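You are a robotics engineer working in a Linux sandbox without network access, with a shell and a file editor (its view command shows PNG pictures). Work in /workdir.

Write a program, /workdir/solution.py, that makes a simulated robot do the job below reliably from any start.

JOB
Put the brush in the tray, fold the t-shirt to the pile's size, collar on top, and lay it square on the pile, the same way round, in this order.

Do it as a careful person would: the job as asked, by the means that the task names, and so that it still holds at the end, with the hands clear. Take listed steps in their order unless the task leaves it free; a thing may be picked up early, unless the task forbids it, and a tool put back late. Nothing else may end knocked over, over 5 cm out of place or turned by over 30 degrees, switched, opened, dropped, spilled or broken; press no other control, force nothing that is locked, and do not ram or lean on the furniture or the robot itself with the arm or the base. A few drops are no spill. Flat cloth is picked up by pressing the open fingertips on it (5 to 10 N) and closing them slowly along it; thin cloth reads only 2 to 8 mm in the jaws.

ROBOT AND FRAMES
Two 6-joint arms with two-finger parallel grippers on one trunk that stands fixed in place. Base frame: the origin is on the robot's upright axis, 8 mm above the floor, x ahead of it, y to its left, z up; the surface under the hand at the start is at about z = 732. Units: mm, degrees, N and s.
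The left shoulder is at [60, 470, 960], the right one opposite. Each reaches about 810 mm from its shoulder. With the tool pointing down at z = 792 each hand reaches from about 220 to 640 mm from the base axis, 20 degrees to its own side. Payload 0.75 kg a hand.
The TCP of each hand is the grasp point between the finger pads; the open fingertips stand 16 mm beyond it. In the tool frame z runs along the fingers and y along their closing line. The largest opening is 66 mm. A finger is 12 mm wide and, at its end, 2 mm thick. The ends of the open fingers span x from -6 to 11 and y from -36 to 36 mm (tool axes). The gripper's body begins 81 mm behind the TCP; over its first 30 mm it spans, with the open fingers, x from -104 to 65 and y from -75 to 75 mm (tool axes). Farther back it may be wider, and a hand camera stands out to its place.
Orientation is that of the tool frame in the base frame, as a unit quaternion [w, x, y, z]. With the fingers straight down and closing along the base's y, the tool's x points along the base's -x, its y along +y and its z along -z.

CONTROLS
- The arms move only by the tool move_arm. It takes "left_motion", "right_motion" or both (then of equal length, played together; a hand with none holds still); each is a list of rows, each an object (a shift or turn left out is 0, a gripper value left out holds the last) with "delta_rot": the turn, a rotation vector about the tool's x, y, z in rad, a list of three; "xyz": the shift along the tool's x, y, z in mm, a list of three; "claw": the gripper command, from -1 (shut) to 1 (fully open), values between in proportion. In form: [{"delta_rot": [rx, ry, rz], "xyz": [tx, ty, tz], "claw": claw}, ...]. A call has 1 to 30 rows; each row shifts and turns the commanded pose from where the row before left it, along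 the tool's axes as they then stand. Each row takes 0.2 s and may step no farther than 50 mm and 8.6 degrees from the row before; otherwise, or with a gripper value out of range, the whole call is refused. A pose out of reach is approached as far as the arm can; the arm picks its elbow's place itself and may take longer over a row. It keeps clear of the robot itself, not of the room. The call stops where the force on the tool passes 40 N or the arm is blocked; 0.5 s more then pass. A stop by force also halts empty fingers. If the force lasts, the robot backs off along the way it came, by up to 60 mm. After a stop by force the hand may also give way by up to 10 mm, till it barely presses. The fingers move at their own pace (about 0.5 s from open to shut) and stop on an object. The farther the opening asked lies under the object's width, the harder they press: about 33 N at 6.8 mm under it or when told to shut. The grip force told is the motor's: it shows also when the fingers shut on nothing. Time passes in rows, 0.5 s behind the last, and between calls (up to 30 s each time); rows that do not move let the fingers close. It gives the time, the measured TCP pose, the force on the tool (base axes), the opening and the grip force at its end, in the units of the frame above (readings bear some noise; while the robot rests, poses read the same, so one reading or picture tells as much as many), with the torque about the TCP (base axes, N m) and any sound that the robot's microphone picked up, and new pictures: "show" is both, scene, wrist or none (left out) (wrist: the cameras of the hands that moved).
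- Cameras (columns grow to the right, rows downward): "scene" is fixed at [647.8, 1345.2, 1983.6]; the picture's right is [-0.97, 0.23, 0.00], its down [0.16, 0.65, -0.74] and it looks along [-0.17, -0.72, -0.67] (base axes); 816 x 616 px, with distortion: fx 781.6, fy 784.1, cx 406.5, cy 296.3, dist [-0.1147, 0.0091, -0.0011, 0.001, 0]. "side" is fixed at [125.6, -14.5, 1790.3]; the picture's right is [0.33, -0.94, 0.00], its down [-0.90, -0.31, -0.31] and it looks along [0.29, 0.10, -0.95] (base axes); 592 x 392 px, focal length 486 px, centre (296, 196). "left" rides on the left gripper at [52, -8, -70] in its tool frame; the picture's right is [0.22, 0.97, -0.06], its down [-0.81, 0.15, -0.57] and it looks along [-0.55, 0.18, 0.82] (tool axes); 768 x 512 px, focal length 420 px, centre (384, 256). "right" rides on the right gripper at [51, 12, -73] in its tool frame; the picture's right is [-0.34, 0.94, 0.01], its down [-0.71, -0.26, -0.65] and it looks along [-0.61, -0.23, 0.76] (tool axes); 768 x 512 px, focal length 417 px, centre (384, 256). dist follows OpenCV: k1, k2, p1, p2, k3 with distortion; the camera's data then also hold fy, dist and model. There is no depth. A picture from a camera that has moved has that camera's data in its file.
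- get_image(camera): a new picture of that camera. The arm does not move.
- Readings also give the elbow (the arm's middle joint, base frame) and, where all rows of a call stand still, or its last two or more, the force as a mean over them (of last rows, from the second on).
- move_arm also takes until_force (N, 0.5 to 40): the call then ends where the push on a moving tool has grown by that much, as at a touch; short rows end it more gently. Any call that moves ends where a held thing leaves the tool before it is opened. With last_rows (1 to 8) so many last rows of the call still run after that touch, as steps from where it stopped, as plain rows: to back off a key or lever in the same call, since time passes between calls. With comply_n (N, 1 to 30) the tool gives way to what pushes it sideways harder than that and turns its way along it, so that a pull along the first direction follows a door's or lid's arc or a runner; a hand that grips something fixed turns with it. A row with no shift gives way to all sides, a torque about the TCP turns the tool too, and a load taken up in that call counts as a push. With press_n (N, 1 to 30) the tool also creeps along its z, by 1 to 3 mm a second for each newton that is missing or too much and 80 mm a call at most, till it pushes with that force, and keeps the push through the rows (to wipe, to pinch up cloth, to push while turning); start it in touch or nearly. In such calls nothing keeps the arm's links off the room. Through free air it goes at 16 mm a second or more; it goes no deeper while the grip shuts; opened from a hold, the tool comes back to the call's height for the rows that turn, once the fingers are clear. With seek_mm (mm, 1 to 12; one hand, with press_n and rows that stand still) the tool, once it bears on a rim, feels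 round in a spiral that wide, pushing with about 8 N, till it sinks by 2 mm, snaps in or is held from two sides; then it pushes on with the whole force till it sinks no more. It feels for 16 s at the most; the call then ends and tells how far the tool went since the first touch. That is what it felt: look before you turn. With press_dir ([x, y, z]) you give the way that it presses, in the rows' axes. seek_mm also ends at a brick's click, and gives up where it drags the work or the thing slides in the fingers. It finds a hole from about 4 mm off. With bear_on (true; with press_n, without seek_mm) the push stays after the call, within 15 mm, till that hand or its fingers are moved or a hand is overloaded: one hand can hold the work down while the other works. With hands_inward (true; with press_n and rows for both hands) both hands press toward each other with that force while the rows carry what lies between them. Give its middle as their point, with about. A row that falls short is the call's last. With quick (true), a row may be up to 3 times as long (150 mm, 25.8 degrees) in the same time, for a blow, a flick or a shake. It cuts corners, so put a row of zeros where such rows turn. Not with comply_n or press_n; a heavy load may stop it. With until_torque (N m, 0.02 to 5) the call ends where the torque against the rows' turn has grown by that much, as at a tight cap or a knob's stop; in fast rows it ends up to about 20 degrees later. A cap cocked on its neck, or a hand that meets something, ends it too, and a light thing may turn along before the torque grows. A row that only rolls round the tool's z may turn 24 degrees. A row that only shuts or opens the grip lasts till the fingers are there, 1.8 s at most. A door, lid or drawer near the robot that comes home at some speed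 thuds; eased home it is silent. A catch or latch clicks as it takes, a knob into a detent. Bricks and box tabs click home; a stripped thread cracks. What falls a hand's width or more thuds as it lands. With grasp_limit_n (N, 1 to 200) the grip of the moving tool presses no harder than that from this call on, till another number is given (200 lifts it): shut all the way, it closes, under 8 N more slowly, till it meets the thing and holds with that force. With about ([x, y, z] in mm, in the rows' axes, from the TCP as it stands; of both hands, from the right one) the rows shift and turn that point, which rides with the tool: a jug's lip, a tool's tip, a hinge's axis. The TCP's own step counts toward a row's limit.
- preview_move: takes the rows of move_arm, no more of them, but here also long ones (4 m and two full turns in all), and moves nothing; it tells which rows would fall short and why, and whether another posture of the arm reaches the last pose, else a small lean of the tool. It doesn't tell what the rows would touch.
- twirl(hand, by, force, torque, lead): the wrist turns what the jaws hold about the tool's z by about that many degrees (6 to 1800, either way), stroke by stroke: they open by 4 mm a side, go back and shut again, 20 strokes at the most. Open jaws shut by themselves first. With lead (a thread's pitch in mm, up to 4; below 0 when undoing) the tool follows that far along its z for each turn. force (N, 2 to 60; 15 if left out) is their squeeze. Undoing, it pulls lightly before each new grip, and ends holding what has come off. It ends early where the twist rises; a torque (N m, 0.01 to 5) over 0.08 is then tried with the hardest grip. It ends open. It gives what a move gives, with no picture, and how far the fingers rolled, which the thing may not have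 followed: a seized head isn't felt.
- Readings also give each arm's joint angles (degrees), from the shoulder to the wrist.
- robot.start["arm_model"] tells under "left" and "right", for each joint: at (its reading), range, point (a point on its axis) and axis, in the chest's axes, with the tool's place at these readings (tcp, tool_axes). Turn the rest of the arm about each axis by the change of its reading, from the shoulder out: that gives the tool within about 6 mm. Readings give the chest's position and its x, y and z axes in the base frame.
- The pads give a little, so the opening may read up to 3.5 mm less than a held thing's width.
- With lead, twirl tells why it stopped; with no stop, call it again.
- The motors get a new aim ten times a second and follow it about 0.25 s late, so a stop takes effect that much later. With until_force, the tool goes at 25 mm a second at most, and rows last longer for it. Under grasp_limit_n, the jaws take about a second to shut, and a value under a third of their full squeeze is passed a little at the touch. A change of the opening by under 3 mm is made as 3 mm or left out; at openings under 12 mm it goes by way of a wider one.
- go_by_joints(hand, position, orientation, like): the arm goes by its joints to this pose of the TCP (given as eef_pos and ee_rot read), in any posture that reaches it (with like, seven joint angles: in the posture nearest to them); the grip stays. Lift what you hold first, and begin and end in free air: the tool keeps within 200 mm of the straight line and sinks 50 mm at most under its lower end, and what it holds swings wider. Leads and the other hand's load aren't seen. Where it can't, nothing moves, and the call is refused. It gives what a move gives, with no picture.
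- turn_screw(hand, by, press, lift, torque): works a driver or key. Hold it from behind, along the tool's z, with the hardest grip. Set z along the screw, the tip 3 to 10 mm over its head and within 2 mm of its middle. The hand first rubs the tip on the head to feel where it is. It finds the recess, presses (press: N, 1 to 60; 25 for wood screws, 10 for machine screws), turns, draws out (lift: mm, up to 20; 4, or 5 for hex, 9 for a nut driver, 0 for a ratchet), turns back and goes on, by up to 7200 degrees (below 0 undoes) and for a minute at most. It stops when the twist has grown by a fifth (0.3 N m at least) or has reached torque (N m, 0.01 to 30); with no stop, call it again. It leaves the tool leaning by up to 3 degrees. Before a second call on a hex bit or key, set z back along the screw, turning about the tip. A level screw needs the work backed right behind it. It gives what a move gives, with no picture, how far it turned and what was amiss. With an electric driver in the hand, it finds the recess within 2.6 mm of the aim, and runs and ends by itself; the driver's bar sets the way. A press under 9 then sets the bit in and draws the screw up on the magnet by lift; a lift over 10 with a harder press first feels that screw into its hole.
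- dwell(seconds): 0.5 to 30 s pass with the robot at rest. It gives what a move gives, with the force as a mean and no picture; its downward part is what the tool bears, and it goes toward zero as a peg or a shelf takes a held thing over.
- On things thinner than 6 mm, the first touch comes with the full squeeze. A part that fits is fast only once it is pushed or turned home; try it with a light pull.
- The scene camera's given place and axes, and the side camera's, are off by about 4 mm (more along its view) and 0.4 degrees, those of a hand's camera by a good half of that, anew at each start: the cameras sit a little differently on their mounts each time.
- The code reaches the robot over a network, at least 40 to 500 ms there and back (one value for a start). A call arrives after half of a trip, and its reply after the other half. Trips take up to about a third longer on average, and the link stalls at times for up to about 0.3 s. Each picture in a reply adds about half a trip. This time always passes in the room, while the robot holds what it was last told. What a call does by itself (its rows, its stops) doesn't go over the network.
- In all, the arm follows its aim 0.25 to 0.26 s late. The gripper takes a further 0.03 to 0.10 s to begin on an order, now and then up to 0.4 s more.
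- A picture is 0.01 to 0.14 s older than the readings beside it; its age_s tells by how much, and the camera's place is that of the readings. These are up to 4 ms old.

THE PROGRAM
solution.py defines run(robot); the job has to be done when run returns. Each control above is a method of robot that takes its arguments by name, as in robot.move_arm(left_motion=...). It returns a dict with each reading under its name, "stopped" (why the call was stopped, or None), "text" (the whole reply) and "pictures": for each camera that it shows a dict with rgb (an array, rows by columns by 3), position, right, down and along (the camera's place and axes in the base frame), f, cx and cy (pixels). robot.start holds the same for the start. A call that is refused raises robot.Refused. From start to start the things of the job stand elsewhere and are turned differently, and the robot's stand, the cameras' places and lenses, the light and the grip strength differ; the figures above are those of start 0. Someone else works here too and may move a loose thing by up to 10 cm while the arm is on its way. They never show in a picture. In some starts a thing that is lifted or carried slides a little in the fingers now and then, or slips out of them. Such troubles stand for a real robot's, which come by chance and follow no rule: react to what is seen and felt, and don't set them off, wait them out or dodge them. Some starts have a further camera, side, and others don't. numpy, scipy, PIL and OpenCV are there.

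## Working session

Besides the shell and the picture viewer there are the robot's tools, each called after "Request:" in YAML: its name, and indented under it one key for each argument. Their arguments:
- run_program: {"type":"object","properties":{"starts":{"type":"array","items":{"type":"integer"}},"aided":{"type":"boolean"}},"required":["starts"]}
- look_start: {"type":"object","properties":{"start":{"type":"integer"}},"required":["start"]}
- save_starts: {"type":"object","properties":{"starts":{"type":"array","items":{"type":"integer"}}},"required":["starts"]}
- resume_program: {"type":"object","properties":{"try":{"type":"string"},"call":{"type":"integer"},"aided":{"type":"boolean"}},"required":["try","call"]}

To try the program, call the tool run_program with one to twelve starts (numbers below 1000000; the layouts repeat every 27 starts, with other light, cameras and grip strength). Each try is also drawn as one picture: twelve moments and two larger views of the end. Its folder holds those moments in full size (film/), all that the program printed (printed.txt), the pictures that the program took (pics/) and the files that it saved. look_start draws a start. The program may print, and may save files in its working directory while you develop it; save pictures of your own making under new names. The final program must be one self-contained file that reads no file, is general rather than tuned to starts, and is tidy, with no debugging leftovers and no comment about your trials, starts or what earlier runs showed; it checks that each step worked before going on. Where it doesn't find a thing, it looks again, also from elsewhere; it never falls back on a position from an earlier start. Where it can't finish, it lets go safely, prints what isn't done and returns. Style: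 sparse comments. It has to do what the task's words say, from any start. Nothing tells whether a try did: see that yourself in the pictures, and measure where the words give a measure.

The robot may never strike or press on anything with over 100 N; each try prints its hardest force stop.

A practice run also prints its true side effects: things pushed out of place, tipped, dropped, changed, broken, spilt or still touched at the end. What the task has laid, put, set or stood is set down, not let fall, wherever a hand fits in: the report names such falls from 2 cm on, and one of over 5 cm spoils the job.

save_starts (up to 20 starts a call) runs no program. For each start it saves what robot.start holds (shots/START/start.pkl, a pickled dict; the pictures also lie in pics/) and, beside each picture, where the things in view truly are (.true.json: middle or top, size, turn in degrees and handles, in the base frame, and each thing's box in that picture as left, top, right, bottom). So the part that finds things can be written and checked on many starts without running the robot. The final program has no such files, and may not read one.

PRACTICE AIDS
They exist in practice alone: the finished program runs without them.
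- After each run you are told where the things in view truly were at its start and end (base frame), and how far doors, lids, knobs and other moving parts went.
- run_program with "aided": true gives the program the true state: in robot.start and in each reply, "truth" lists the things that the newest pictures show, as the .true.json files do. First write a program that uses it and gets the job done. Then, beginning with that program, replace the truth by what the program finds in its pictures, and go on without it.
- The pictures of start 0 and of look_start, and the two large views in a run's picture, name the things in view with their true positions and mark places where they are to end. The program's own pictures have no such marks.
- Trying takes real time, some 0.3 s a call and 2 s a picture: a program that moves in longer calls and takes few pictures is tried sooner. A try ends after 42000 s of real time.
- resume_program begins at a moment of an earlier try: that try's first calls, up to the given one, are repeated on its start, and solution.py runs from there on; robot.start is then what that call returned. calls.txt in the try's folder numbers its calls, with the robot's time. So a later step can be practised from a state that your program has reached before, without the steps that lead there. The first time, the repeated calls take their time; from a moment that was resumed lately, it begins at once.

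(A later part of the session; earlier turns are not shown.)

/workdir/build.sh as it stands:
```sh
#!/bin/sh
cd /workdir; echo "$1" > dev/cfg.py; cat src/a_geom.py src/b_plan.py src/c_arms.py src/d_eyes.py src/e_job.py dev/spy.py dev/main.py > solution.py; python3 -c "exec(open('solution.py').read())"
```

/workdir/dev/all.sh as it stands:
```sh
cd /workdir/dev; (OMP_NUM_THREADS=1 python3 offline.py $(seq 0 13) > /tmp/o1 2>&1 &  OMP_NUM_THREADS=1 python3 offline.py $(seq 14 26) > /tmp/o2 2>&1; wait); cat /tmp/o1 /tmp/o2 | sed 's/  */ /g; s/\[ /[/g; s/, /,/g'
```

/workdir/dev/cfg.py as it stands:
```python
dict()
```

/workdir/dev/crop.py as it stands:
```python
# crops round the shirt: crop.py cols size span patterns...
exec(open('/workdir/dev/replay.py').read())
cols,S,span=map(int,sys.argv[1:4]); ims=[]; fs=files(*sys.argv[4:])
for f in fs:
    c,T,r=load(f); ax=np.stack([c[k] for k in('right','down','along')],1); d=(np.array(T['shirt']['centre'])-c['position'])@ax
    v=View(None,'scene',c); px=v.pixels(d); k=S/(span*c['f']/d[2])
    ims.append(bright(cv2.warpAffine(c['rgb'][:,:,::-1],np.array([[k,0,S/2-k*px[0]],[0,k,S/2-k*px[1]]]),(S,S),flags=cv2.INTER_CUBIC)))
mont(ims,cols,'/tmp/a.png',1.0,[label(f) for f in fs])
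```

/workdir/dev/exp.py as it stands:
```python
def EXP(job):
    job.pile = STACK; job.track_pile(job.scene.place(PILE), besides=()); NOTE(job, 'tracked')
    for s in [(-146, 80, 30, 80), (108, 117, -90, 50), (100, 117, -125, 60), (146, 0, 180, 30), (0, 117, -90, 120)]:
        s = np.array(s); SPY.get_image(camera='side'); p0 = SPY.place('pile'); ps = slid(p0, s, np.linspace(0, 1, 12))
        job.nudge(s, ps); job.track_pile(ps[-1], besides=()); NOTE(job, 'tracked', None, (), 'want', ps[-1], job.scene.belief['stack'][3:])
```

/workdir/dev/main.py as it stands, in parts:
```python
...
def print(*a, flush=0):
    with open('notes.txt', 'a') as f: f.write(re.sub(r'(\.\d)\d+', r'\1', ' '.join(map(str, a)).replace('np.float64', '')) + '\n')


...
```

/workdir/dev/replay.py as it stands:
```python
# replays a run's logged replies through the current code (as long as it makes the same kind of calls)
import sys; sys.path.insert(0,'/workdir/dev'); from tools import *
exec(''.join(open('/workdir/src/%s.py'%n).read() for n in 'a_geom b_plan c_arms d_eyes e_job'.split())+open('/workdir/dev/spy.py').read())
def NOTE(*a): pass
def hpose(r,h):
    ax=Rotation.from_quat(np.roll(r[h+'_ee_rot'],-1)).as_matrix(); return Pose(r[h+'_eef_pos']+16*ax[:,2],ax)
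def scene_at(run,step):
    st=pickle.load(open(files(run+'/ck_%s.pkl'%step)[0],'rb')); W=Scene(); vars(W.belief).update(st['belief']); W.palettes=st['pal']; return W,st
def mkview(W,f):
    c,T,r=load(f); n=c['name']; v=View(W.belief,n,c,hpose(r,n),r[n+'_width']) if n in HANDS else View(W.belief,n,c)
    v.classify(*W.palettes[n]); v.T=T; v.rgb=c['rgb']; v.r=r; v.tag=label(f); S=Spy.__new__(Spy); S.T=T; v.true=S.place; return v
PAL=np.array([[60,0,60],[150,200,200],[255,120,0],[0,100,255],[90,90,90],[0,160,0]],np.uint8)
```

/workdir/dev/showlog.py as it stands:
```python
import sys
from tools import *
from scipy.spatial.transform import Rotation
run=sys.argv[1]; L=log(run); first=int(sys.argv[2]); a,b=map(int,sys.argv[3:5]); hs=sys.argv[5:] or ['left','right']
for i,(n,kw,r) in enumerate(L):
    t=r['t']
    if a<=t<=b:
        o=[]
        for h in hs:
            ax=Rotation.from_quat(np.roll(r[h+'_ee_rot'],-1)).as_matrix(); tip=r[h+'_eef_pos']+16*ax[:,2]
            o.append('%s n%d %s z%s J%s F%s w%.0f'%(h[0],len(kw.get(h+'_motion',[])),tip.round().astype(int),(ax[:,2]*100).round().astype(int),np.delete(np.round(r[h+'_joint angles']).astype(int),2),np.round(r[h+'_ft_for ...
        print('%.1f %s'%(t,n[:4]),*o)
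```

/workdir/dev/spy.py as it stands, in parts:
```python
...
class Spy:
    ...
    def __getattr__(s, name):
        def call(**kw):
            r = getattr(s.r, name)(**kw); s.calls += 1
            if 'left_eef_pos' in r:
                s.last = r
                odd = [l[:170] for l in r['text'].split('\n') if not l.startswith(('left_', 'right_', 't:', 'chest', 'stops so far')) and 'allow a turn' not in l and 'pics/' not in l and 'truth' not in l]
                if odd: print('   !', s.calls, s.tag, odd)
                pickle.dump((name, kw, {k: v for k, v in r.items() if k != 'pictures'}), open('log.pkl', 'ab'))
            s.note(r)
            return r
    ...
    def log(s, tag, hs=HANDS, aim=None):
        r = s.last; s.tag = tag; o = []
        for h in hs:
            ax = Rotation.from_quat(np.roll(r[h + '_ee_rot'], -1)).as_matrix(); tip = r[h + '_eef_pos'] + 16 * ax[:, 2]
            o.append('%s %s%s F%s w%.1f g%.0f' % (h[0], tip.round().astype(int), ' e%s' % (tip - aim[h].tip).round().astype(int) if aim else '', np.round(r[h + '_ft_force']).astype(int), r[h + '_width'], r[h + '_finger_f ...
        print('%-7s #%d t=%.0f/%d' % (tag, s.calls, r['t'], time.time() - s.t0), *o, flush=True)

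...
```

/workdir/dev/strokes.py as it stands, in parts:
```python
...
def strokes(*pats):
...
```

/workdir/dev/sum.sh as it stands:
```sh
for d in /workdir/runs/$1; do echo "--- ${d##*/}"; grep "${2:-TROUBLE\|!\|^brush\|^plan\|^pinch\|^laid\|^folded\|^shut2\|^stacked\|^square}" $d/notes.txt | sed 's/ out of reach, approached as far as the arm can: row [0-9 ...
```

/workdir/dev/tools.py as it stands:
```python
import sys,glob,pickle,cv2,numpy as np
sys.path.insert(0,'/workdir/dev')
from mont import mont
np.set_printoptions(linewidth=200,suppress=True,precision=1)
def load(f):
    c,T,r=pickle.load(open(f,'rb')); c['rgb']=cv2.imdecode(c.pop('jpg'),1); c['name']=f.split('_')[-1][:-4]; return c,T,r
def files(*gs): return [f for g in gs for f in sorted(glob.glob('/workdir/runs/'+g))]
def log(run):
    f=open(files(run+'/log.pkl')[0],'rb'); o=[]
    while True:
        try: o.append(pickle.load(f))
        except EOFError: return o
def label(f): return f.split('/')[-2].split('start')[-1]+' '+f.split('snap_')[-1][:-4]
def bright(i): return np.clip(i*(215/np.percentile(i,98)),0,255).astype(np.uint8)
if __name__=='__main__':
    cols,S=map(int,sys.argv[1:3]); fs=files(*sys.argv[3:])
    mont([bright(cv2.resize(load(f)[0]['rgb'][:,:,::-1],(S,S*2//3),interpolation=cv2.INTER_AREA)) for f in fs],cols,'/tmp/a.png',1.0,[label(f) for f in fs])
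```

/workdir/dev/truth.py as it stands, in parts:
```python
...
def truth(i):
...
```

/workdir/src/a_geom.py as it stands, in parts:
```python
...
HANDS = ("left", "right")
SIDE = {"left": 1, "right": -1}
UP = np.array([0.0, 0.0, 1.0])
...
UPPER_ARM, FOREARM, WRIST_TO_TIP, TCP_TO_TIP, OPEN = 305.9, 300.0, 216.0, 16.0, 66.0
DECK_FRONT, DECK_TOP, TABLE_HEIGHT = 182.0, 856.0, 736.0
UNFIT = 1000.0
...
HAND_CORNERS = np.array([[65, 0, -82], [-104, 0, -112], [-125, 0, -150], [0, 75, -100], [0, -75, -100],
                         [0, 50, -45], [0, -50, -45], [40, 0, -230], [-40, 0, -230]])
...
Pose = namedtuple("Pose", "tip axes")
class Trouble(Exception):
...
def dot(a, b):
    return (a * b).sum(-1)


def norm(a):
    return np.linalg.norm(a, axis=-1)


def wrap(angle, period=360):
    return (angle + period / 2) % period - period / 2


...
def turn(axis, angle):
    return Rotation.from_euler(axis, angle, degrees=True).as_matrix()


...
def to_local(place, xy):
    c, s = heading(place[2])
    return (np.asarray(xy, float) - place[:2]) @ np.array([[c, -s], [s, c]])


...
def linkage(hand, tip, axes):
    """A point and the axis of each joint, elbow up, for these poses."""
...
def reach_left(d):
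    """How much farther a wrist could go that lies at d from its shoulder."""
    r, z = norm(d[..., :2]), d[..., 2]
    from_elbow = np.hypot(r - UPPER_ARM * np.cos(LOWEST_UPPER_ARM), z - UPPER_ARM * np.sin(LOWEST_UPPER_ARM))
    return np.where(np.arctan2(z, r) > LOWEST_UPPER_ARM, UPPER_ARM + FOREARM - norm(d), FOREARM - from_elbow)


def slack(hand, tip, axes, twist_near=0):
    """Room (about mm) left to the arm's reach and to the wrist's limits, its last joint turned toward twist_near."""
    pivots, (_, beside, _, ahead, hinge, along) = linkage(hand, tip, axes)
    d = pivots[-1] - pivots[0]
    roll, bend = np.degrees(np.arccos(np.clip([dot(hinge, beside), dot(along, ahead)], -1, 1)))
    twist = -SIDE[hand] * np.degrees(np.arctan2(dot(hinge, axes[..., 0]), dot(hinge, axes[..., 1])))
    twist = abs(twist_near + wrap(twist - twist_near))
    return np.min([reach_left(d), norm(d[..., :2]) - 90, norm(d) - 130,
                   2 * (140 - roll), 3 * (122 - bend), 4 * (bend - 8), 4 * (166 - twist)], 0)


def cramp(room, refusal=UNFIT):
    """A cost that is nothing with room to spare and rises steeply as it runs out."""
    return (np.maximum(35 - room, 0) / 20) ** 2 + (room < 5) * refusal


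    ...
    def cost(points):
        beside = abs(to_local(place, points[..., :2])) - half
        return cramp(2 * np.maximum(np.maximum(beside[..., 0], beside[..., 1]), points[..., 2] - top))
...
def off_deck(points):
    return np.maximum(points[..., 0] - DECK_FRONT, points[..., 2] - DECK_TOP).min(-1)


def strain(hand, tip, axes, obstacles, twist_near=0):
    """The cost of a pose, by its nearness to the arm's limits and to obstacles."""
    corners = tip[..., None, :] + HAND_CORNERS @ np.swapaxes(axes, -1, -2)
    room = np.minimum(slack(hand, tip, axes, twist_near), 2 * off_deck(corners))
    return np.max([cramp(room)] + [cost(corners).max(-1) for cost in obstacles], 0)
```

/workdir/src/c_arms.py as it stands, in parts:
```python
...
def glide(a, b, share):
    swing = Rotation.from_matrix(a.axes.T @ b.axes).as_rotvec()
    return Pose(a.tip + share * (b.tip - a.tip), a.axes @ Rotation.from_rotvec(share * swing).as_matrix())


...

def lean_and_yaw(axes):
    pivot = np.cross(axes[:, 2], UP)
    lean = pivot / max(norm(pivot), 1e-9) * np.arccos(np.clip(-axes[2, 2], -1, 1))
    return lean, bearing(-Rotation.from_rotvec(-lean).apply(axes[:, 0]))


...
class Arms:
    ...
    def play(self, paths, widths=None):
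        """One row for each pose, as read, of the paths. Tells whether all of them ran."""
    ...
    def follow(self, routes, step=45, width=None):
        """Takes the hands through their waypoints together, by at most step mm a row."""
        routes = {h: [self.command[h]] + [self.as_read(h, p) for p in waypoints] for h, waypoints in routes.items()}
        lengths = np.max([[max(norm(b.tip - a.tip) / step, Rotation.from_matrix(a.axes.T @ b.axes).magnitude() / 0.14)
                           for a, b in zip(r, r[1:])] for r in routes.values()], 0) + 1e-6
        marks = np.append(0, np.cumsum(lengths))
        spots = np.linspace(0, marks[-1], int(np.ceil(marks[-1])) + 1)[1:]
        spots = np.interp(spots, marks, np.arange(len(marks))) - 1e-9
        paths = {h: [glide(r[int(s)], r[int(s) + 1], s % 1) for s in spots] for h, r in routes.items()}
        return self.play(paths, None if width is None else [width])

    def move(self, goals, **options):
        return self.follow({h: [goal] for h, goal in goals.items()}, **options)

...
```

```bash
cd /workdir && grep '#167\|#176' runs/023_start16/notes.txt | cut -c1-60; grep -A14 '^stroke  #160' runs/023_start2/notes.txt | grep -v "\['hardest" | cut -c1-250; cd dev;  python3 showlog.py 023_start16 0 211 224 right; grep '#160\|#179\|#190\|#204' ../runs/023_start2/notes.txt | cut -c1-40; python3 showlog.py 023_start2 0 196 240 right
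```

```text
tracked #167 t=225/888 zt+1 p[-2 1 2][293 235] pile [377 -19
stroke  #167 t=225/889 [[108,117,-90,185,0],[-60,117,-102,10
lean    #167 t=225/889 [-90 25 20] 2.6
pushed  #176 t=244/1039 r e[0 37 14] F[1 13 19] w7.6 g0
stroke  #160 t=191/721 [[-108,-117,102,40,12],[108,117,-102,185,-12],[0,117,-90,26,0]] to [374 -235 68]
lean    #160 t=191/721 [270 -15 0] 3.4
pushed  #165 t=201/761 r e[-4 -1 -9] F[10 0 -4] w7.9 g0
tracked #170 t=205/777 zt-1 p[-7 6 2][290 232] pile [373 -225 65] low [8 -6] -3 | shirt [373 -216 67] corners [[124,133],[-140,104],[-96,-104],[144,-118]] neck [145 16] top 86
stroke  #170 t=205/777 [[108,117,-102,185,-12],[-25,117,-78,40,12]] to [434 -381 2]
lean    #170 t=205/777 [-90 25 0] 2.3
214.0 move r n13 [ 563 -342  780] z[-32  16 -93] J[ 9 60 45 12 92 10] F[2 0 3] w7
215.3 move r n3 [ 562 -343  751] z[-32  16 -93] J[ 9 63 45 12 89 10] F[-3  0  3] w7
216.2 move r n1 [ 560 -343  746] z[-33  15 -93] J[ 9 63 45 12 89  9] F[-13  -1   3] w7
219.9 move r n15 [ 397 -373  743] z[-19  32 -93] J[  4  31 114  26  49  17] F[ 7  1 -5] w7
220.8 move r n1 [ 396 -373  745] z[-19  32 -93] J[  4  30 114  26  49  17] F[ 7  2 -6] w7
222.6 move r n5 [ 410 -383  847] z[-21  32 -92] J[  3  19 107  21  67  25] F[-1  0 -4] w7
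tracked #160 t=191/720 zt-1 p[-7 4 4][28
stroke  #160 t=191/721 [[-108,-117,102,4
lean    #160 t=191/721 [270 -15 0] 3.4
tracked #179 t=216/788 zt-1 p[-6 8 2][29
stroke  #179 t=216/789 [[108,117,-78,58,
lean    #179 t=216/789 [-90 25 0] 1.6
tracked #190 t=232/871 zt-1 p[-1 8 2][29
stroke  #190 t=232/871 [[108,117,-102,14
lean    #190 t=232/871 [-90 35 20] 1.0
tracked #204 t=250/993 zt-1 p[4 4 3][294
stroke  #204 t=250/994 [[0,117,-90,80,0]
lean    #204 t=250/994 [-90 35 0] 0.0
197.1 move r n3 [ 563 -333  750] z[-27  -1 -96] J[14 62 46  3 87 12] F[2 1 4] w8
197.9 move r n1 [ 561 -334  750] z[-27  -1 -96] J[14 61 47  3 87 12] F[18  6 -1] w8
200.6 move r n11 [ 454 -375  750] z[-22   9 -97] J[10 37 96  8 59 27] F[12  2  4] w8
201.4 move r n1 [ 441 -377  750] z[-24   8 -97] J[10 36 98  8 59 27] F[10  0 -4] w8
203.2 move r n6 [ 457 -382  837] z[-29   3 -96] J[10 31 88  5 78 30] F[ 0  0 -4] w8
204.9 move r n6 [ 384 -258 1019] z[-29  31 -90] J[20 11 85 23 94 37] F[ 0  0 -4] w66
208.3 move r n9 [273 -67 765] z[ 35 -20 -92] J[ 73  39  90 -27  59 111] F[0 1 2] w9
209.4 move r n3 [274 -67 750] z[ 36 -20 -91] J[ 73  41  90 -29  58 113] F[-4 -7 22] w7
210.2 move r n1 [274 -67 750] z[ 33 -20 -92] J[ 72  41  90 -27  58 110] F[ -5 -14  19] w8
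211.8 move r n10 [277 -66 751] z[ 35 -20 -91] J[ 73  42  90 -28  58 111] F[2 7 2] w10
213.6 move r n6 [274 -47 847] z[ 34 -22 -91] J[ 73  35  80 -24  73 103] F[ 1  0 -5] w6
216.3 move r n11 [ 437 -416 1038] z[-24  39 -89] J[ -4  14  78  22 104  16] F[-9  2 -3] w66
220.3 move r n12 [274 -58 796] z[ 35 -14 -92] J[ 73  35  91 -26  59 111] F[1 1 4] w7
221.4 move r n3 [275 -60 764] z[ 36 -16 -92] J[ 73  39  91 -28  56 114] F[-1 -3  3] w7
222.2 move r n1 [275 -59 759] z[ 36 -15 -92] J[ 73  40  91 -28  55 114] F[-2 -2  3] w7
225.8 move r n15 [428 -72 763] z[ 21 -30 -93] J[ 55  57  54 -21  78 116] F[-10 -10   6] w8
226.6 move r n1 [430 -71 762] z[ 22 -30 -93] J[ 55  57  54 -21  77 115] F[-1 11 11] w8
228.2 move r n7 [423 -63 769] z[ 20 -30 -93] J[ 56  58  51 -20  80 115] F[-3 -4  0] w7
229.6 move r n4 [421 -66 855] z[ 19 -32 -93] J[ 56  52  46 -20  92 111] F[ 0  0 -5] w7
231.5 move r n7 [ 398 -277 1043] z[  7  46 -89] J[ 16  -4 100  26  74  74] F[8 2 3] w66
235.3 move r n10 [393 -61 792] z[ 60 -15 -79] J[ 65  42  84 -47  56 134] F[-3 -7  3] w8
236.5 move r n3 [394 -60 762] z[ 60 -16 -79] J[ 65  46  83 -49  54 137] F[-4 -9  4] w8
237.2 move r n1 [395 -58 759] z[ 60 -16 -79] J[ 65  47  83 -49  54 137] F[-4 -8  3] w8
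239.4 move r n8 [ 460 -108  764] z[ 56 -27 -79] J[ 56  49  78 -46  57 137] F[-7 -7  4] w8
```

```bash
cd /workdir/dev; python3 showlog.py 023_start16 0 228 246 right; python3 showlog.py 023_start2 0 239 248 right; grep '!' ../runs/023_start2/notes.txt | grep -v "\['hardest[^,]*, trunk or arm so far: 54 N'\]" | tail -3 | cut -c1-330; ls ../runs/023_start2/film ../runs/023_start16/film | tr '\n' ' '; ls ../runs/023_start2 | grep snap | tail -24 | tr '\n' ' '; python3 -c "
from truth import truth
print(truth(2)['tray']['foot_top_z'],truth(16)['tray']['foot_top_z'])"
```

```text
228.9 move r n10 [316 -12 792] z[ 55  10 -83] J[ 73  37  93 -47  43 130] F[1 3 3] w8
230.2 move r n3 [315 -12 762] z[ 55  10 -83] J[ 73  41  93 -50  41 134] F[ 0 -1  4] w8
231.2 move r n1 [315 -14 758] z[ 55  10 -83] J[ 73  41  94 -51  40 135] F[1 2 4] w8
234.3 move r n12 [428 -52 763] z[ 55 -11 -83] J[ 61  48  78 -43  51 134] F[-7 -6  6] w8
235.2 move r n1 [432 -52 763] z[ 56 -10 -83] J[ 60  48  78 -43  50 134] F[-4  4 10] w8
238.3 move r n12 [ 527 -143  767] z[ 43 -36 -83] J[ 47  56  60 -37  67 140] F[-10  -4   9] w8
239.4 move r n2 [ 528 -143  767] z[ 44 -34 -83] J[ 47  55  62 -38  65 141] F[-5 10 17] w8
242.4 move r n11 [ 568 -266  769] z[ 20 -50 -84] J[ 34  57  57 -33  76 153] F[ 7 11  9] w7
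243.5 move r n2 [ 569 -271  768] z[ 22 -49 -85] J[ 33  56  59 -33  74 154] F[ 1 13 19] w8
245.8 move r n8 [ 576 -252  863] z[ 19 -50 -85] J[ 34  55  43 -31  91 145] F[ 0  0 -4] w8
239.4 move r n8 [ 460 -108  764] z[ 56 -27 -79] J[ 56  49  78 -46  57 137] F[-7 -7  4] w8
240.7 move r n1 [ 467 -109  764] z[ 57 -26 -78] J[ 56  49  78 -48  56 138] F[-2  4  7] w8
242.6 move r n7 [ 512 -166  767] z[ 45 -41 -80] J[ 48  52  69 -42  66 138] F[-9 -4  7] w8
243.4 move r n1 [ 514 -166  766] z[ 46 -40 -79] J[ 48  52  70 -42  64 139] F[-3 11 13] w8
245.4 move r n7 [ 547 -241  768] z[ 30 -52 -80] J[ 39  55  64 -38  72 143] F[-5  1  8] w8
246.1 move r n1 [ 548 -242  768] z[ 32 -50 -80] J[ 39  54  66 -39  70 143] F[ 1 15 15] w8
   ! 146 lay ['the right upper arm leant on something, up to 8 N', 'hardest press of base, trunk or arm so far: 54 N']
   ! 174 lean ['hardest press of base, trunk or arm so far: 54 N', 'stopped in row 6 (right hand): the force on the tool passed its limit at 43 N (the readings are from after the stop); the commanded pose is now the measured one']
   ! 185 pushed ['hardest press of base, trunk or arm so far: 54 N', 'stopped in row 3 (right hand): the held thing left the tool; the commanded pose is now the measured one']
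../runs/023_start16/film: 00_0s.png 01_16s.png 02_50s.png 03_68s.png 04_93s.png 05_129s.png 06_156s.png 07_199s.png 08_225s.png 09_264s.png 10_337s.png 11_354s.png  ../runs/023_start2/film: 00_0s.png 01_13s.png 02_39s.png 03_64s.png 04_85s.png 05_107s.png 06_131s.png 07_155s.png 08_183s.png 09_216s.png 10_245s.png 11_266s.png snap_056_shut2_left.pkl snap_057_shut2_right.pkl snap_058_laid_scene.pkl snap_059_laid_side.pkl snap_060_stacked_scene.pkl snap_061_stacked_side.pkl snap_062_return_pile_right.pkl snap_063_return_pile_scene.pkl snap_064_return_pile_side.pkl snap_065_pushed_right.pkl snap_066_pushed_scene.pkl snap_067_pushed_side.pkl snap_068_lean_right.pkl snap_069_lean_scene.pkl snap_070_lean_side.pkl snap_071_pushed_right.pkl snap_072_pushed_scene.pkl snap_073_pushed_side.pkl snap_074_pushed_right.pkl snap_075_pushed_scene.pkl snap_076_pushed_side.pkl snap_077_pushed_right.pkl snap_078_pushed_scene.pkl snap_079_pushed_side.pkl [748.0, 772.0] [739.0, 762.0]
```

```bash
cd /workdir/dev; cat > /tmp/q.py <<'E'
exec(open('/workdir/dev/replay.py').read())
for run in ('023_start16','022_start5'):
    for st in ('survey','measure_folded','stack_shirt'):
        T=scene_at(run,st)[1]['T']; print(run,st,T['shirt'])
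    print(T['pile'])
L=log('023_start2'); print([r['text'] for n,k,r in L if r['stopped']][0][:1500].split('truth')[0])
E
python3 /tmp/q.py; python3 crop.py 4 330 460 '023_start16/snap*measure_folded_left*' '023_start16/snap*measure_folded_scene*' '023_start16/snap*return_pile_right*' '023_start16/snap*stacked_scene*'  '022_start5/snap*measure_folded_left*' '022_start5/snap*measure_folded_scene*' '022_start5/snap*return_pile_right*' '022_start5/snap*stacked_scene*' '023_start9/snap*measure_folded_left*' '023_start9/snap*measure_folded_scene*' '023_start1/snap*measure_folded_left*' '023_start2/snap*measure_folded_left*'
```

```text
023_start16 survey {'name': 'blue work t-shirt', 'centre': [383.0, 36.0, 743.0], 'corners': [[513.0, 254.0, 749.0], [233.0, 246.0, 741.0], [246.0, -182.0, 740.0], [526.0, -173.0, 749.0]], 'top_z': 755.0, 'own_corners': [[246.0, -182.0, 740.0], [233.0, 246.0, 741.0], [339.0, 354.0, 742.0], [358.0, -284.0, 742.0]], 'lies_open': 0.59, 'neck': [235.0, 32.0, 747.0]}
023_start16 measure_folded {'name': 'blue work t-shirt', 'centre': [477.0, 122.0, 753.0], 'corners': [[556.0, 288.0, 745.0], [333.0, 221.0, 748.0], [418.0, -39.0, 767.0], [593.0, 28.0, 769.0]], 'top_z': 791.0, 'own_corners': [[401.0, 246.0, 740.0], [441.0, 250.0, 740.0], [402.0, 134.0, 740.0], [520.0, 173.0, 757.0]], 'lies_open': 0.26, 'neck': [448.0, 264.0, 753.0]}
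023_start16 stack_shirt {'name': 'blue work t-shirt', 'centre': [428.0, -236.0, 794.0], 'corners': [[323.0, -91.0, 795.0], [305.0, -363.0, 800.0], [506.0, -373.0, 809.0], [548.0, -100.0, 793.0]], 'top_z': 834.0, 'own_corners': [[410.0, -94.0, 782.0], [431.0, -119.0, 782.0], [360.0, -206.0, 782.0], [499.0, -213.0, 793.0]], 'lies_open': 0.27, 'neck': [437.0, -90.0, 783.0]}
{'name': 'folded blue work t-shirt', 'centre': [428.0, -229.0, 770.0], 'size': [234.0, 303.0, 21.0], 'yaw': -6.0, 'tilt': 0, 'foot_top_z': [760.0, 781.0]}
022_start5 survey {'name': 'blue work t-shirt', 'centre': [437.0, -40.0, 747.0], 'corners': [[595.0, 159.0, 753.0], [316.0, 187.0, 745.0], [273.0, -239.0, 744.0], [552.0, -267.0, 753.0]], 'top_z': 759.0, 'own_corners': [[273.0, -239.0, 744.0], [316.0, 187.0, 745.0], [435.0, 281.0, 745.0], [371.0, -354.0, 745.0]], 'lies_open': 0.59, 'neck': [290.0, -25.0, 751.0]}
022_start5 measure_folded {'name': 'blue work t-shirt', 'centre': [574.0, 96.0, 755.0], 'corners': [[506.0, 256.0, 760.0], [433.0, -8.0, 759.0], [652.0, -60.0, 751.0], [704.0, 178.0, 772.0]], 'top_z': 785.0, 'own_corners': [[550.0, -38.0, 744.0], [506.0, -20.0, 744.0], [633.0, 44.0, 758.0], [534.0, 91.0, 743.0]], 'lies_open': 0.26, 'neck': [531.0, -42.0, 756.0]}
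022_start5 stack_shirt {'name': 'blue work t-shirt', 'centre': [366.0, -204.0, 797.0], 'corners': [[274.0, -56.0, 801.0], [234.0, -328.0, 809.0], [450.0, -352.0, 796.0], [483.0, -95.0, 810.0]], 'top_z': 825.0, 'own_corners': [[351.0, -328.0, 786.0], [327.0, -333.0, 786.0], [435.0, -242.0, 803.0], [341.0, -221.0, 786.0]], 'lies_open': 0.26, 'neck': [324.0, -346.0, 793.0]}
{'name': 'folded blue work t-shirt', 'centre': [355.0, -213.0, 774.0], 'size': [234.0, 303.0, 21.0], 'yaw': 172.0, 'tilt': 0, 'foot_top_z': [764.0, 785.0]}
t: 173.3
left_eef_pos: [257.0, -104.2, 1222.9]
left_ee_rot: [0.528, 0.669, 0.443, 0.278]
left_ft_force: [1.2, -16.8, 5.9]
left_moment: [0.0, -0.03, -0.06]
left_width: 6.2
left_finger_force: 22.5
left_joint angles: [86.5, 28.5, 0.0, 44.9, -62.5, 66.1, -21.6]
left_elbow: [72.1, 275.0, 1195.0]
right_eef_pos: [258.5, -322.6, 1221.0]
right_ee_rot: [0.255, -0.626, 0.707, -0.207]
right_ft_force: [-1.8, -1.6, -6.2]
right_moment: [-0.12, 0.04, -0.1]
right_width: 6.8
right_finger_force: 18.6
right_joint angles: [62.4, -32.0, 0.0, 96.0, -32.7, 93.9, -29.4]
right_elbow: [10.0, -565.9, 1245.7]
left joints allow a turn about the tool's z of: [150.0, -190.0]
right joints allow a turn about the tool's z of: [200.0, -140.0]
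the right upper arm leant on something, up to 33 N
chest position: [-0.1, 0.1, 960.0]
chest axes: [[1.0, -0.0001, 0.0001], [0.0001, 1.0, -0.0002], [-0.0001, 0.0002, 1.0]]
hardest press of base, trunk or arm so far: 31 N
stops so far: 1
stopped in row 24 (right hand): the arm was blocked (upper arm on something outside); the commanded pose is now the measured one
```

View /tmp/a.png

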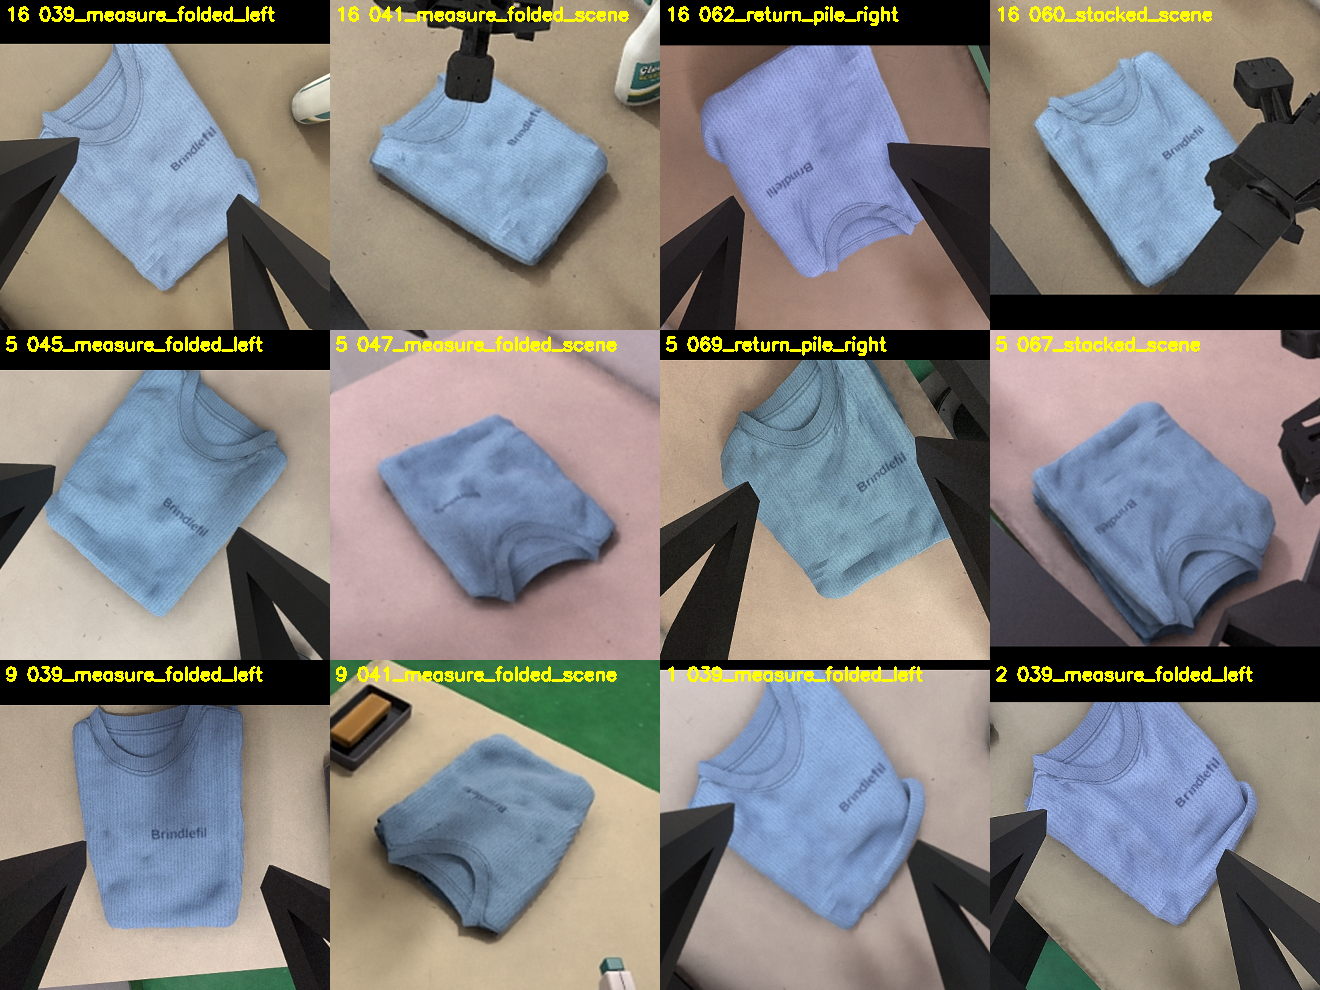

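```bash
cd /workdir; sh dev/sum.sh '02[23]*' '^plan \|^lay\|^laid\|^folded\|^pinch' | awk '/^---/{s=1} s{print} /^folded/{s=0}' | sed 's/ zt.*| shirt/ shirt/'; cd dev; cat > /tmp/q.py <<'E'
exec(open('/workdir/dev/replay.py').read())
for run in ('017_start0','022_start5','022_start24','023_start1','023_start2','023_start16','023_start9'):
    try: W,st=scene_at(run,'measure_folded')
    except Exception as e: print(run,e); continue
    s=st['T']['shirt']; spot=st['job']['spot']; side=st['job']['collar_side']; zt=st['T']['tray']['foot_top_z'][0]
    f=lambda p:[ [*(to_local(spot,q[:2])*(1,side)).round().astype(int).tolist(),int(q[2]-zt)] for q in p]
    print(run,side,sorted(f(s['corners'])),'own',f(s['own_corners']),'neck',f([s['neck']]))
E
python3 /tmp/q.py | sed 's/, /,/g'
```

```text
--- 022_start1
strokes 0 TROUBLE stow_brush the brush does not en
--- 022_start24
plan #65 -1 {'right': -112,'left': 80} [600 98 -15] [400 -240 0] 44.3
pinch #77 l e[-1 -8 -1] w7.3 g11 r e[9 -2 0] w7.6 g15
lay #80 l e[-1 -6 -13] w6.6 g9 r e[-5 1 -6] w6.9 g13
lay #83 l e[-9 -8 -6] w6.6 g9 r e[-7 2 -2] w6.9 g13
lay #86 l e[3 -6 6] w6.6 g9 r e[6 1 5] w6.9 g13
folded #95 shirt [612 86 -107] corners [[-133,-96],[129,-111],[128,111],[-123,96]] neck [140 -16] top 49
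--- 022_start5
plan #66 -1 {'right': -112,'left': 112} [570 98 -15] [360 -215 -12] 24.8
pinch #78 l e[5 -6 -1] w8.4 g12 r e[9 4 3] w7.6 g10
lay #81 l e[1 0 -11] w7.2 g9 r e[-3 4 -16] w7.2 g8
lay #84 l e[-5 -5 -5] w7.2 g9 r e[-1 -2 -1] w7.2 g8
lay #87 l e[4 -2 7] w7.2 g9 r e[6 2 7] w7.2 g9
folded #96 shirt [574 92 -104] corners [[-143,-105],[131,-113],[128,113],[-115,105]] neck [140 -9] top 43
--- 023_start1
plan #63 1 {'left': 95,'right': -112} [480 126 15] [420 -240 0] 29.9
pinch #75 l e[10 -3 1] w6.7 g17 r e[2 6 -3] w8.4 g11
lay #76 l e[-2 -2 -8] w6.4 g16 r e[-3 5 -18] w7.2 g8
lay #78 l e[-5 -1 2] w6.4 g16 r e[-8 6 -3] w7.2 g8
lay #79 l e[8 0 7] w6.4 g16 r e[3 4 6] w7.2 g8
laid #82 l e[2 -1 2] w6.4 g16 r e[1 2 2] w7.2 g8 [(44.0),(31.0)]
folded #90 shirt [471 124 101] corners [[138,-118],[126,118],[-148,88],[-115,-88]] neck [139 -5] top 58
--- 023_start16
plan #63 1 {'left': 95,'right': -112} [480 126 15] [420 -240 0] 26.8
pinch #75 l e[8 -5 3] w7.0 g16 r e[4 3 -4] w8.1 g8
lay #76 l e[-2 -1 -7] w6.8 g15 r e[-2 2 -13] w7.6 g7
lay #78 l e[-6 0 -2] w6.8 g15 r e[-8 5 -3] w7.6 g7
lay #79 l e[6 -4 7] w6.6 g15 r e[6 1 8] w7.5 g6
laid #82 l e[2 -2 2] w6.6 g15 r e[2 0 2] w7.5 g6 [(44.0),(31.0)]
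folded #90 shirt [475 124 103] corners [[141,-116],[126,116],[-146,93],[-121,-93]] neck [142 -6] top 52
--- 023_start2
plan #63 1 {'left': 112,'right': -112} [480 126 15] [420 -240 0] 28.5
pinch #76 l e[9 -1 0] w7.9 g10 r e[5 7 -1] w8.3 g11
lay #77 l e[-3 -4 -8] w7.2 g7 r e[-1 6 -15] w7.5 g7
lay #79 l e[-4 -4 -2] w7.2 g8 r e[-7 4 -4] w7.5 g7
lay #80 l e[7 -4 6] w7.2 g7 r e[4 5 8] w7.4 g7
laid #83 l e[3 -2 2] w7.2 g7 r e[2 1 2] w7.4 g7 [(44.0),(31.0)]
folded #91 shirt [476 132 103] corners [[135,-112],[118,112],[-146,89],[-107,-89]] neck [134 -7] top 55
--- 023_start9
plan #66 -1 {'right': -112,'left': 80} [570 98 -15] [400 -240 0] 45.7
pinch #79 l e[-1 -7 -5] w8.2 g6 r e[10 -2 0] w7.8 g10
lay #80 l e[1 -1 -10] w7.4 g5 r e[-6 6 -7] w7.0 g9
lay #82 l e[-6 -8 -1] w7.4 g4 r e[-5 3 -5] w7.0 g8
lay #83 l e[0 -6 9] w7.4 g5 r e[4 0 2] w7.0 g8
laid #86 l e[-1 -6 2] w7.4 g5 r e[2 0 1] w7.0 g8 [(35.0),(48.0)]
folded #94 shirt [566 100 -101] corners [[-139,-83],[128,-110],[145,110],[-135,83]] neck [142 6] top 50
017_start0 1 [[-113,128,9],[-72,-141,15],[104,-112,21],[105,141,8]] own [[-29,138,2],[14,135,2],[-71,25,1],[74,42,9]] neck [[0,140,11]]
022_start5 -1 [[-105,138,17],[-103,-136,18],[109,-112,30],[120,131,9]] own [[16,137,2],[-31,131,2],[75,36,16],[-33,16,1]] neck [[-1,145,14]]
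022_start24 -1 [[-102,132,36],[-76,-129,6],[116,-111,19],[120,141,13]] own [[7,139,1],[-36,136,1],[49,20,9],[-50,36,1]] neck [[-7,148,11]]
023_start1 1 [[-119,133,9],[-106,-141,25],[71,-121,1],[118,130,11]] own [[-46,139,2],[2,129,1],[-72,24,1],[50,40,14]] neck [[5,138,13]]
023_start2 1 [[-111,128,16],[-95,-136,28],[83,-102,26],[114,138,9]] own [[-56,139,1],[0,140,1],[-88,33,1],[46,37,15]] neck [[9,141,14]]
023_start16 1 [[-117,130,9],[-103,-143,28],[84,-124,30],[115,137,6]] own [[-45,136,1],[-6,130,1],[-73,28,1],[51,35,18]] neck [[5,142,14]]
023_start9 -1 [[-106,135,29],[-97,-133,25],[69,-141,34],[115,137,11]] own [[-5,142,2],[-34,136,2],[53,36,17],[-81,33,2]] neck [[11,141,16]]
```

```bash
cd /workdir; for r in 017_start0 022_start5 023_start1; do grep -A1 '^LAY =' runs/$r/solution.py; grep '^HALF_WIDTH' runs/$r/solution.py; done; grep '^==' runs/023_start{1,2,9,16}/notes.txt | cut -c1-60 | tr '\n' ' '; cd dev; python3 crop.py 4 330 520 '023_start1/snap*laid_s*' '023_start2/snap*laid_s*' '023_start1/snap*measure_folded_s*' '023_start2/snap*measure_folded_s*'
```

```text
LAY = [(-150, 415, 35, 40), (-30, 365, 40, 40), (34, 298, 45, 35), (97, 228, 50, 30), (80, 174, 50, 30),
       (-3, 127, 40, 25), (-60, 74, 40, 20), (-90, 22, 40, 12)]
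HALF_WIDTH = 114
LAY = [(-150, 415, 35, 40), (-30, 365, 40, 40), (34, 298, 45, 35), (97, 228, 50, 30), (80, 174, 50, 30),
       (-3, 127, 40, 25), (-60, 74, 40, 20), (-90, 22, 40, 12)]
HALF_WIDTH = 114
LAY = [(-150, 425, 35, 40), (-38, 365, 40, 40), (26, 298, 45, 35), (89, 228, 50, 30), (72, 174, 50, 30),
       (-10, 127, 40, 25), (-65, 74, 40, 20), (-94, 22, 40, 12)]
HALF_WIDTH, PINCH_LINE = 114, 127
runs/023_start1/notes.txt:== survey #19 t=24/23 zt+1 s[-3  2 runs/023_start1/notes.txt:== stow_brush #58 t=86/100 zt+1 s[ runs/023_start1/notes.txt:== fold_shirt #85 t=132/455  runs/023_start1/notes.txt:== measure_folded #91 t=140/461  runs/023_start1/notes.txt:== fetch_pile #124 t=193/517  runs/023_start1/notes.txt:== stack_shirt #152 t=236/907  runs/023_start1/notes.txt:== return_pile #224 t=366/1312  runs/023_start2/notes.txt:== survey #19 t=16/20 zt+0 s[-2 -1 runs/023_start2/notes.txt:== stow_brush #58 t=67/83 zt-1 s[- runs/023_start2/notes.txt:== fold_shirt #86 t=104/350  runs/023_start2/notes.txt:== measure_folded #92 t=109/356  runs/023_start2/notes.txt:== fetch_pile #129 t=157/405  runs/023_start2/notes.txt:== stack_shirt #156 t=190/717  runs/023_start2/notes.txt:== return_pile #217 t=266/1026  runs/023_start9/notes.txt:== survey #19 t=18/20 zt+6 s[-5  1 runs/023_start9/notes.txt:== stow_brush #61 t=67/92 zt+7 s[- runs/023_start9/notes.txt:== fold_shirt #89 t=108/377  runs/023_start9/notes.txt:== measure_folded #95 t=114/383  runs/023_start9/notes.txt:== fetch_pile #143 t=171/446  runs/023_start16/notes.txt:== survey #19 t=19/21 zt+1 s[0 3  runs/023_start16/notes.txt:== stow_brush #58 t=74/89 zt+1 s[ runs/023_start16/notes.txt:== fold_shirt #85 t=114/399  runs/023_start16/notes.txt:== measure_folded #91 t=120/405  runs/023_start16/notes.txt:== fetch_pile #127 t=172/457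  runs/023_start16/notes.txt:== stack_shirt #153 t=208/833  runs/023_start16/notes.txt:== return_pile #252 t=354/1292  
```

View /tmp/a.png

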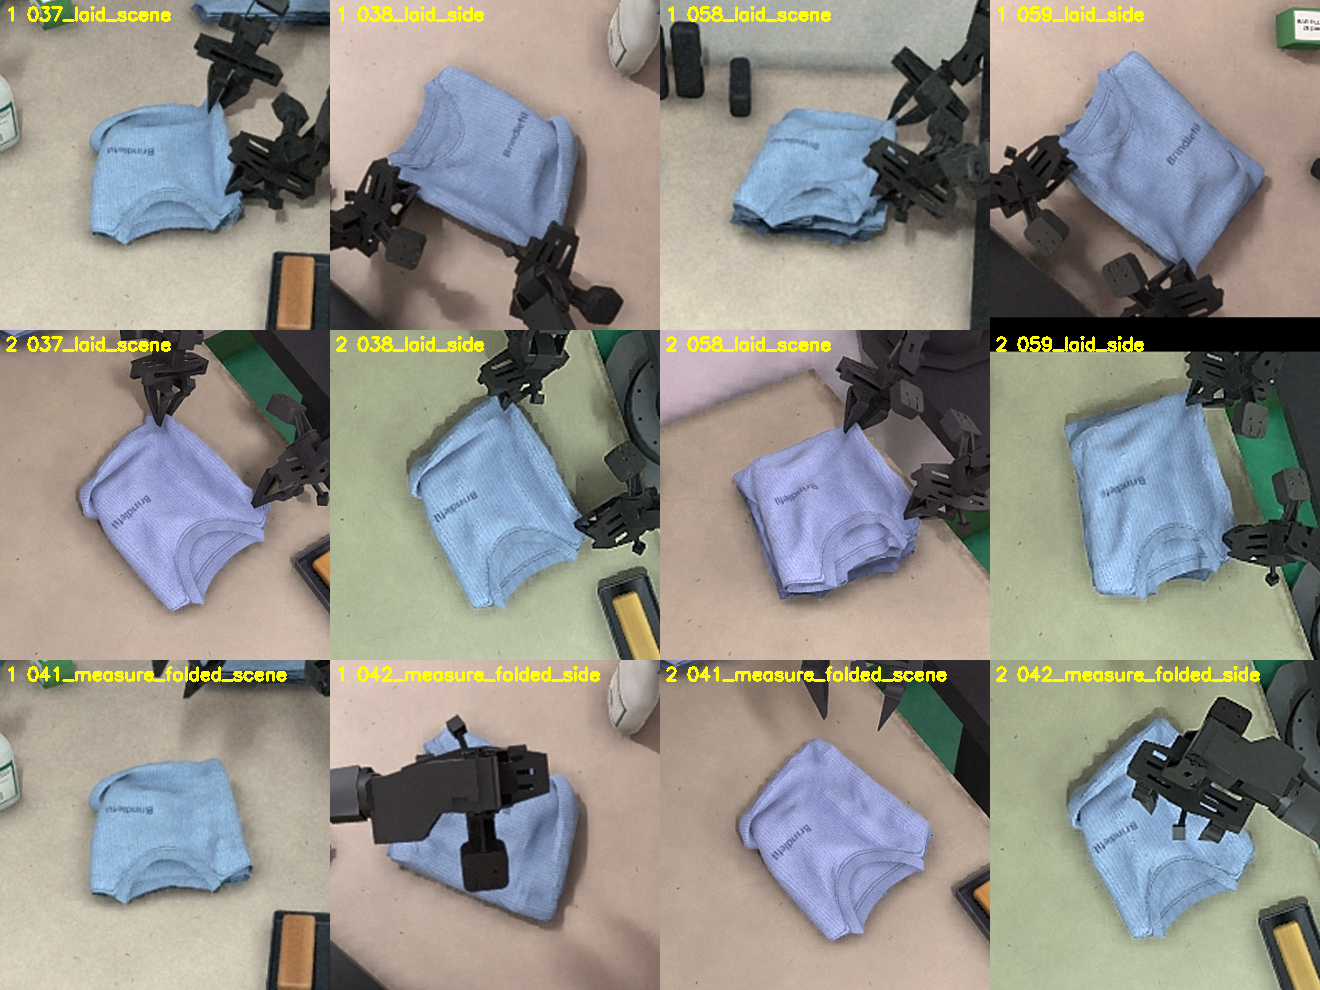

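```bash
cd /workdir
python3 - <<'E'
import re
p='src/a_geom.py'; s=open(p).read()
a=s.index('def slack('); b=s.index('def cramp(')
s=s[:a]+'''def last_joint(hand, joints, axes):
    hinge = joints[1][4]
    return -SIDE[hand] * np.degrees(np.arctan2(dot(hinge, axes[..., 0]), dot(hinge, axes[..., 1])))


def slack(joints, twist):
    """Room (about mm) left to the arm's reach and to the limits of its joints."""
    (shoulder, _, _, wrist, _, _), (_, beside, _, ahead, hinge, along) = joints
    d = wrist - shoulder
    roll, bend = np.degrees(np.arccos(np.clip([dot(hinge, beside), dot(along, ahead)], -1, 1)))
    return np.min([reach_left(d), norm(d[..., :2]) - 90, norm(d) - 130,
                   2 * (140 - roll), 3 * (122 - bend), 4 * (bend - 8), 4 * (166 - abs(twist))], 0)


'''+s[b:]
a=s.index('def strain(')
s=s[:a]+'''def strain(hand, tip, axes, obstacles, twist_near=0):
    """The cost of a pose, its last joint turned toward twist_near, by its nearness to limits and obstacles."""
    joints = linkage(hand, tip, axes)
    twist = twist_near + wrap(last_joint(hand, joints, axes) - twist_near)
    corners = tip[..., None, :] + HAND_CORNERS @ np.swapaxes(axes, -1, -2)
    elbow = joints[0][2] - 55 * np.cross(joints[1][1], UP) + (0, 45 * SIDE[hand], 0)
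    room = np.min([slack(joints, twist), 2 * off_deck(corners), 2 * (ELBOW_ROOM - abs(elbow[..., 1]))], 0)
    return np.max([cramp(room)] + [np.maximum(cost(corners).max(-1), cost(elbow)) for cost in obstacles], 0)
'''
s=s.replace("DECK_FRONT, DECK_TOP, TABLE_HEIGHT = 182.0, 856.0, 736.0","DECK_FRONT, DECK_TOP, ELBOW_ROOM, TABLE_HEIGHT = 182.0, 856.0, 685.0, 736.0")
open(p,'w').write(s)

p='src/c_arms.py'; s=open(p).read()
s=s.replace('''def lean_and_yaw(''','''def within_twist(hand, path):
    """Rolls the tool back wherever the path would run the last joint to its end."""
    tips, axes = map(np.array, zip(*path))
    twists = np.degrees(np.unwrap(np.radians(last_joint(hand, linkage(hand, tips, axes), axes))))
    excess = SIDE[hand] * (twists - twists.clip(-171, 171))
    return path[:1] + [Pose(p.tip, p.axes @ turn("z", e)) for p, e in zip(path[1:], excess[1:])]


def paced(routes, step, swing):
    """Resamples routes of equal length, so that no hand shifts by over step mm or turns by over swing rad at a time."""
    lengths = np.max([[max(norm(b.tip - a.tip) / step, Rotation.from_matrix(a.axes.T @ b.axes).magnitude() / swing)
                       for a, b in zip(r, r[1:])] for r in routes.values()], 0) + 1e-6
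    marks = np.append(0, np.cumsum(lengths))
    spots = np.linspace(0, marks[-1], int(np.ceil(marks[-1])) + 1)[1:]
    spots = np.interp(spots, marks, np.arange(len(marks))) - 1e-9
    return {h: r[:1] + [glide(r[int(s)], r[int(s) + 1], s % 1) for s in spots] for h, r in routes.items()}


def lean_and_yaw(''')
a=s.index('        lengths = np.max([[max(norm(b.tip - a.tip) / step, Rotation.from_matrix(a.axes.T @ b.axes).magnitude() / 0.14)'); b=s.index('    def move(')
s=s[:a]+'''        routes = {h: within_twist(h, path) for h, path in paced(routes, 15, 0.06).items()}
        return self.play({h: path[1:] for h, path in paced(routes, step, 0.14).items()}, None if width is None else [width])

'''+s[b:]
open(p,'w').write(s)
p='dev/spy.py'; s=open(p).read()
s=s.replace("'stops so far'))","'stops so far', 'hardest press'))")
open(p,'w').write(s)
E
grep -n 'slack' src/*.py dev/offline.py; cd dev; cat > /tmp/q.py <<'E'
exec(open('/workdir/dev/replay.py').read())
for n,k,r in log('023_start9')[40::25]:
    for h in HANDS:
        p=hpose(r,h); q=Pose(p.tip,p.axes@turn('z',5))
        print(h,r[h+'_joint angles'][6],last_joint(h,linkage(h,*p),p.axes).round(1),last_joint(h,linkage(h,*q),q.axes).round(1),end=' | ')
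    print()
E
python3 /tmp/q.py; time P=1 sh all.sh
```

```text
src/a_geom.py:144:def slack(joints, twist):
src/a_geom.py:176:    room = np.min([slack(joints, twist), 2 * off_deck(corners), 2 * (ELBOW_ROOM - abs(elbow[..., 1]))], 0)
left 41.0 41.1 36.1 | right 118.5 118.6 123.6 | 
left -50.8 -50.7 -55.7 | right -95.8 -95.7 -90.7 | 
left -50.8 -50.8 -55.8 | right -43.6 -43.5 -38.5 | 
0 [423 -415 2] [112,-112] [450 126 15] [420 -240 0] 26 17 t7+1
1 [356 -409 5] [95,-112] [450 182 0] [420 -165 0] 34 17 t5+1
2 [454 -426 2] [112,-112] [480 126 15] [420 -240 0] 29 13 t6+1
3 [410 -462 12] [112,-112] [480 126 15] [420 -240 0] 24 12 t6+1
4 [353 -468 0] [95,-112] [480 126 15] [420 -240 0] 34 12 t6+1
5 [405 -515 -6] [-112,112] [600 98 -15] [420 -240 0] 30 20 t6+1
6 [441 -424 -3] [112,-112] [480 126 15] [420 -240 0] 24 13 t7+1
7 [386 -569 -9] [-112,95] [600 98 -15] [420 -240 0] 34 21 t6+1
8 [472 -626 7] [-112,112] [570 126 -15] [420 -215 0] 28 16 t7+1
9 [320 -656 -7] [-112,95] [570 98 -15] [400 -240 0] 55 25 t6+1
10 [381 -445 1] [112,-112] [480 126 15] [400 -240 0] 26 14 t7+1
11 [477 -421 -7] [112,-112] [480 126 15] [420 -240 0] 30 13 t6+1
12 [410 -492 2] [112,-95] [510 126 15] [420 -240 0] 36 12 t6+1
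13 [434 -466 0] [112,-112] [510 126 15] [420 -240 0] 33 13 t6+1
14 [409 -459 0] [112,-112] [480 126 15] [420 -240 0] 30 13 t7+1
15 [432 -455 -1] [112,-112] [480 126 15] [420 -240 0] 29 13 t6+1
16 [375 -456 10] [95,-112] [480 182 15] [420 -190 0] 32 14 t5+1
17 [445 -421 2] [112,-112] [480 126 15] [420 -240 0] 27 14 t6+1
18 [420 -488 -2] [112,-112] [540 98 0] [380 -240 -12] 35 19 t7+1
19 [325 -529 1] [-112,112] [570 126 -15] [420 -215 0] 28 20 t7+1
20 [385 -430 -2] [112,-112] [480 126 15] [400 -240 0] 30 16 t6+1
21 [443 -445 -2] [112,-95] [480 126 15] [420 -240 0] 25 13 t7+1
22 [392 -477 -7] [112,-112] [570 98 0] [380 -240 -12] 41 20 t5+1
23 [410 -537 1] [-95,112] [510 126 -15] [420 -240 0] 29 17 t7+1
24 [503 -631 -2] [-112,80] [570 126 -15] [420 -215 0] 42 17 t4+1
25 [457 -430 3] [112,-112] [480 126 15] [420 -240 0] 27 13 t7+1
26 [401 -445 8] [112,-112] [480 126 15] [400 -240 0] 28 14 t6+1
real	1m41.515s
user	3m5.149s
sys	0m8.429s
```

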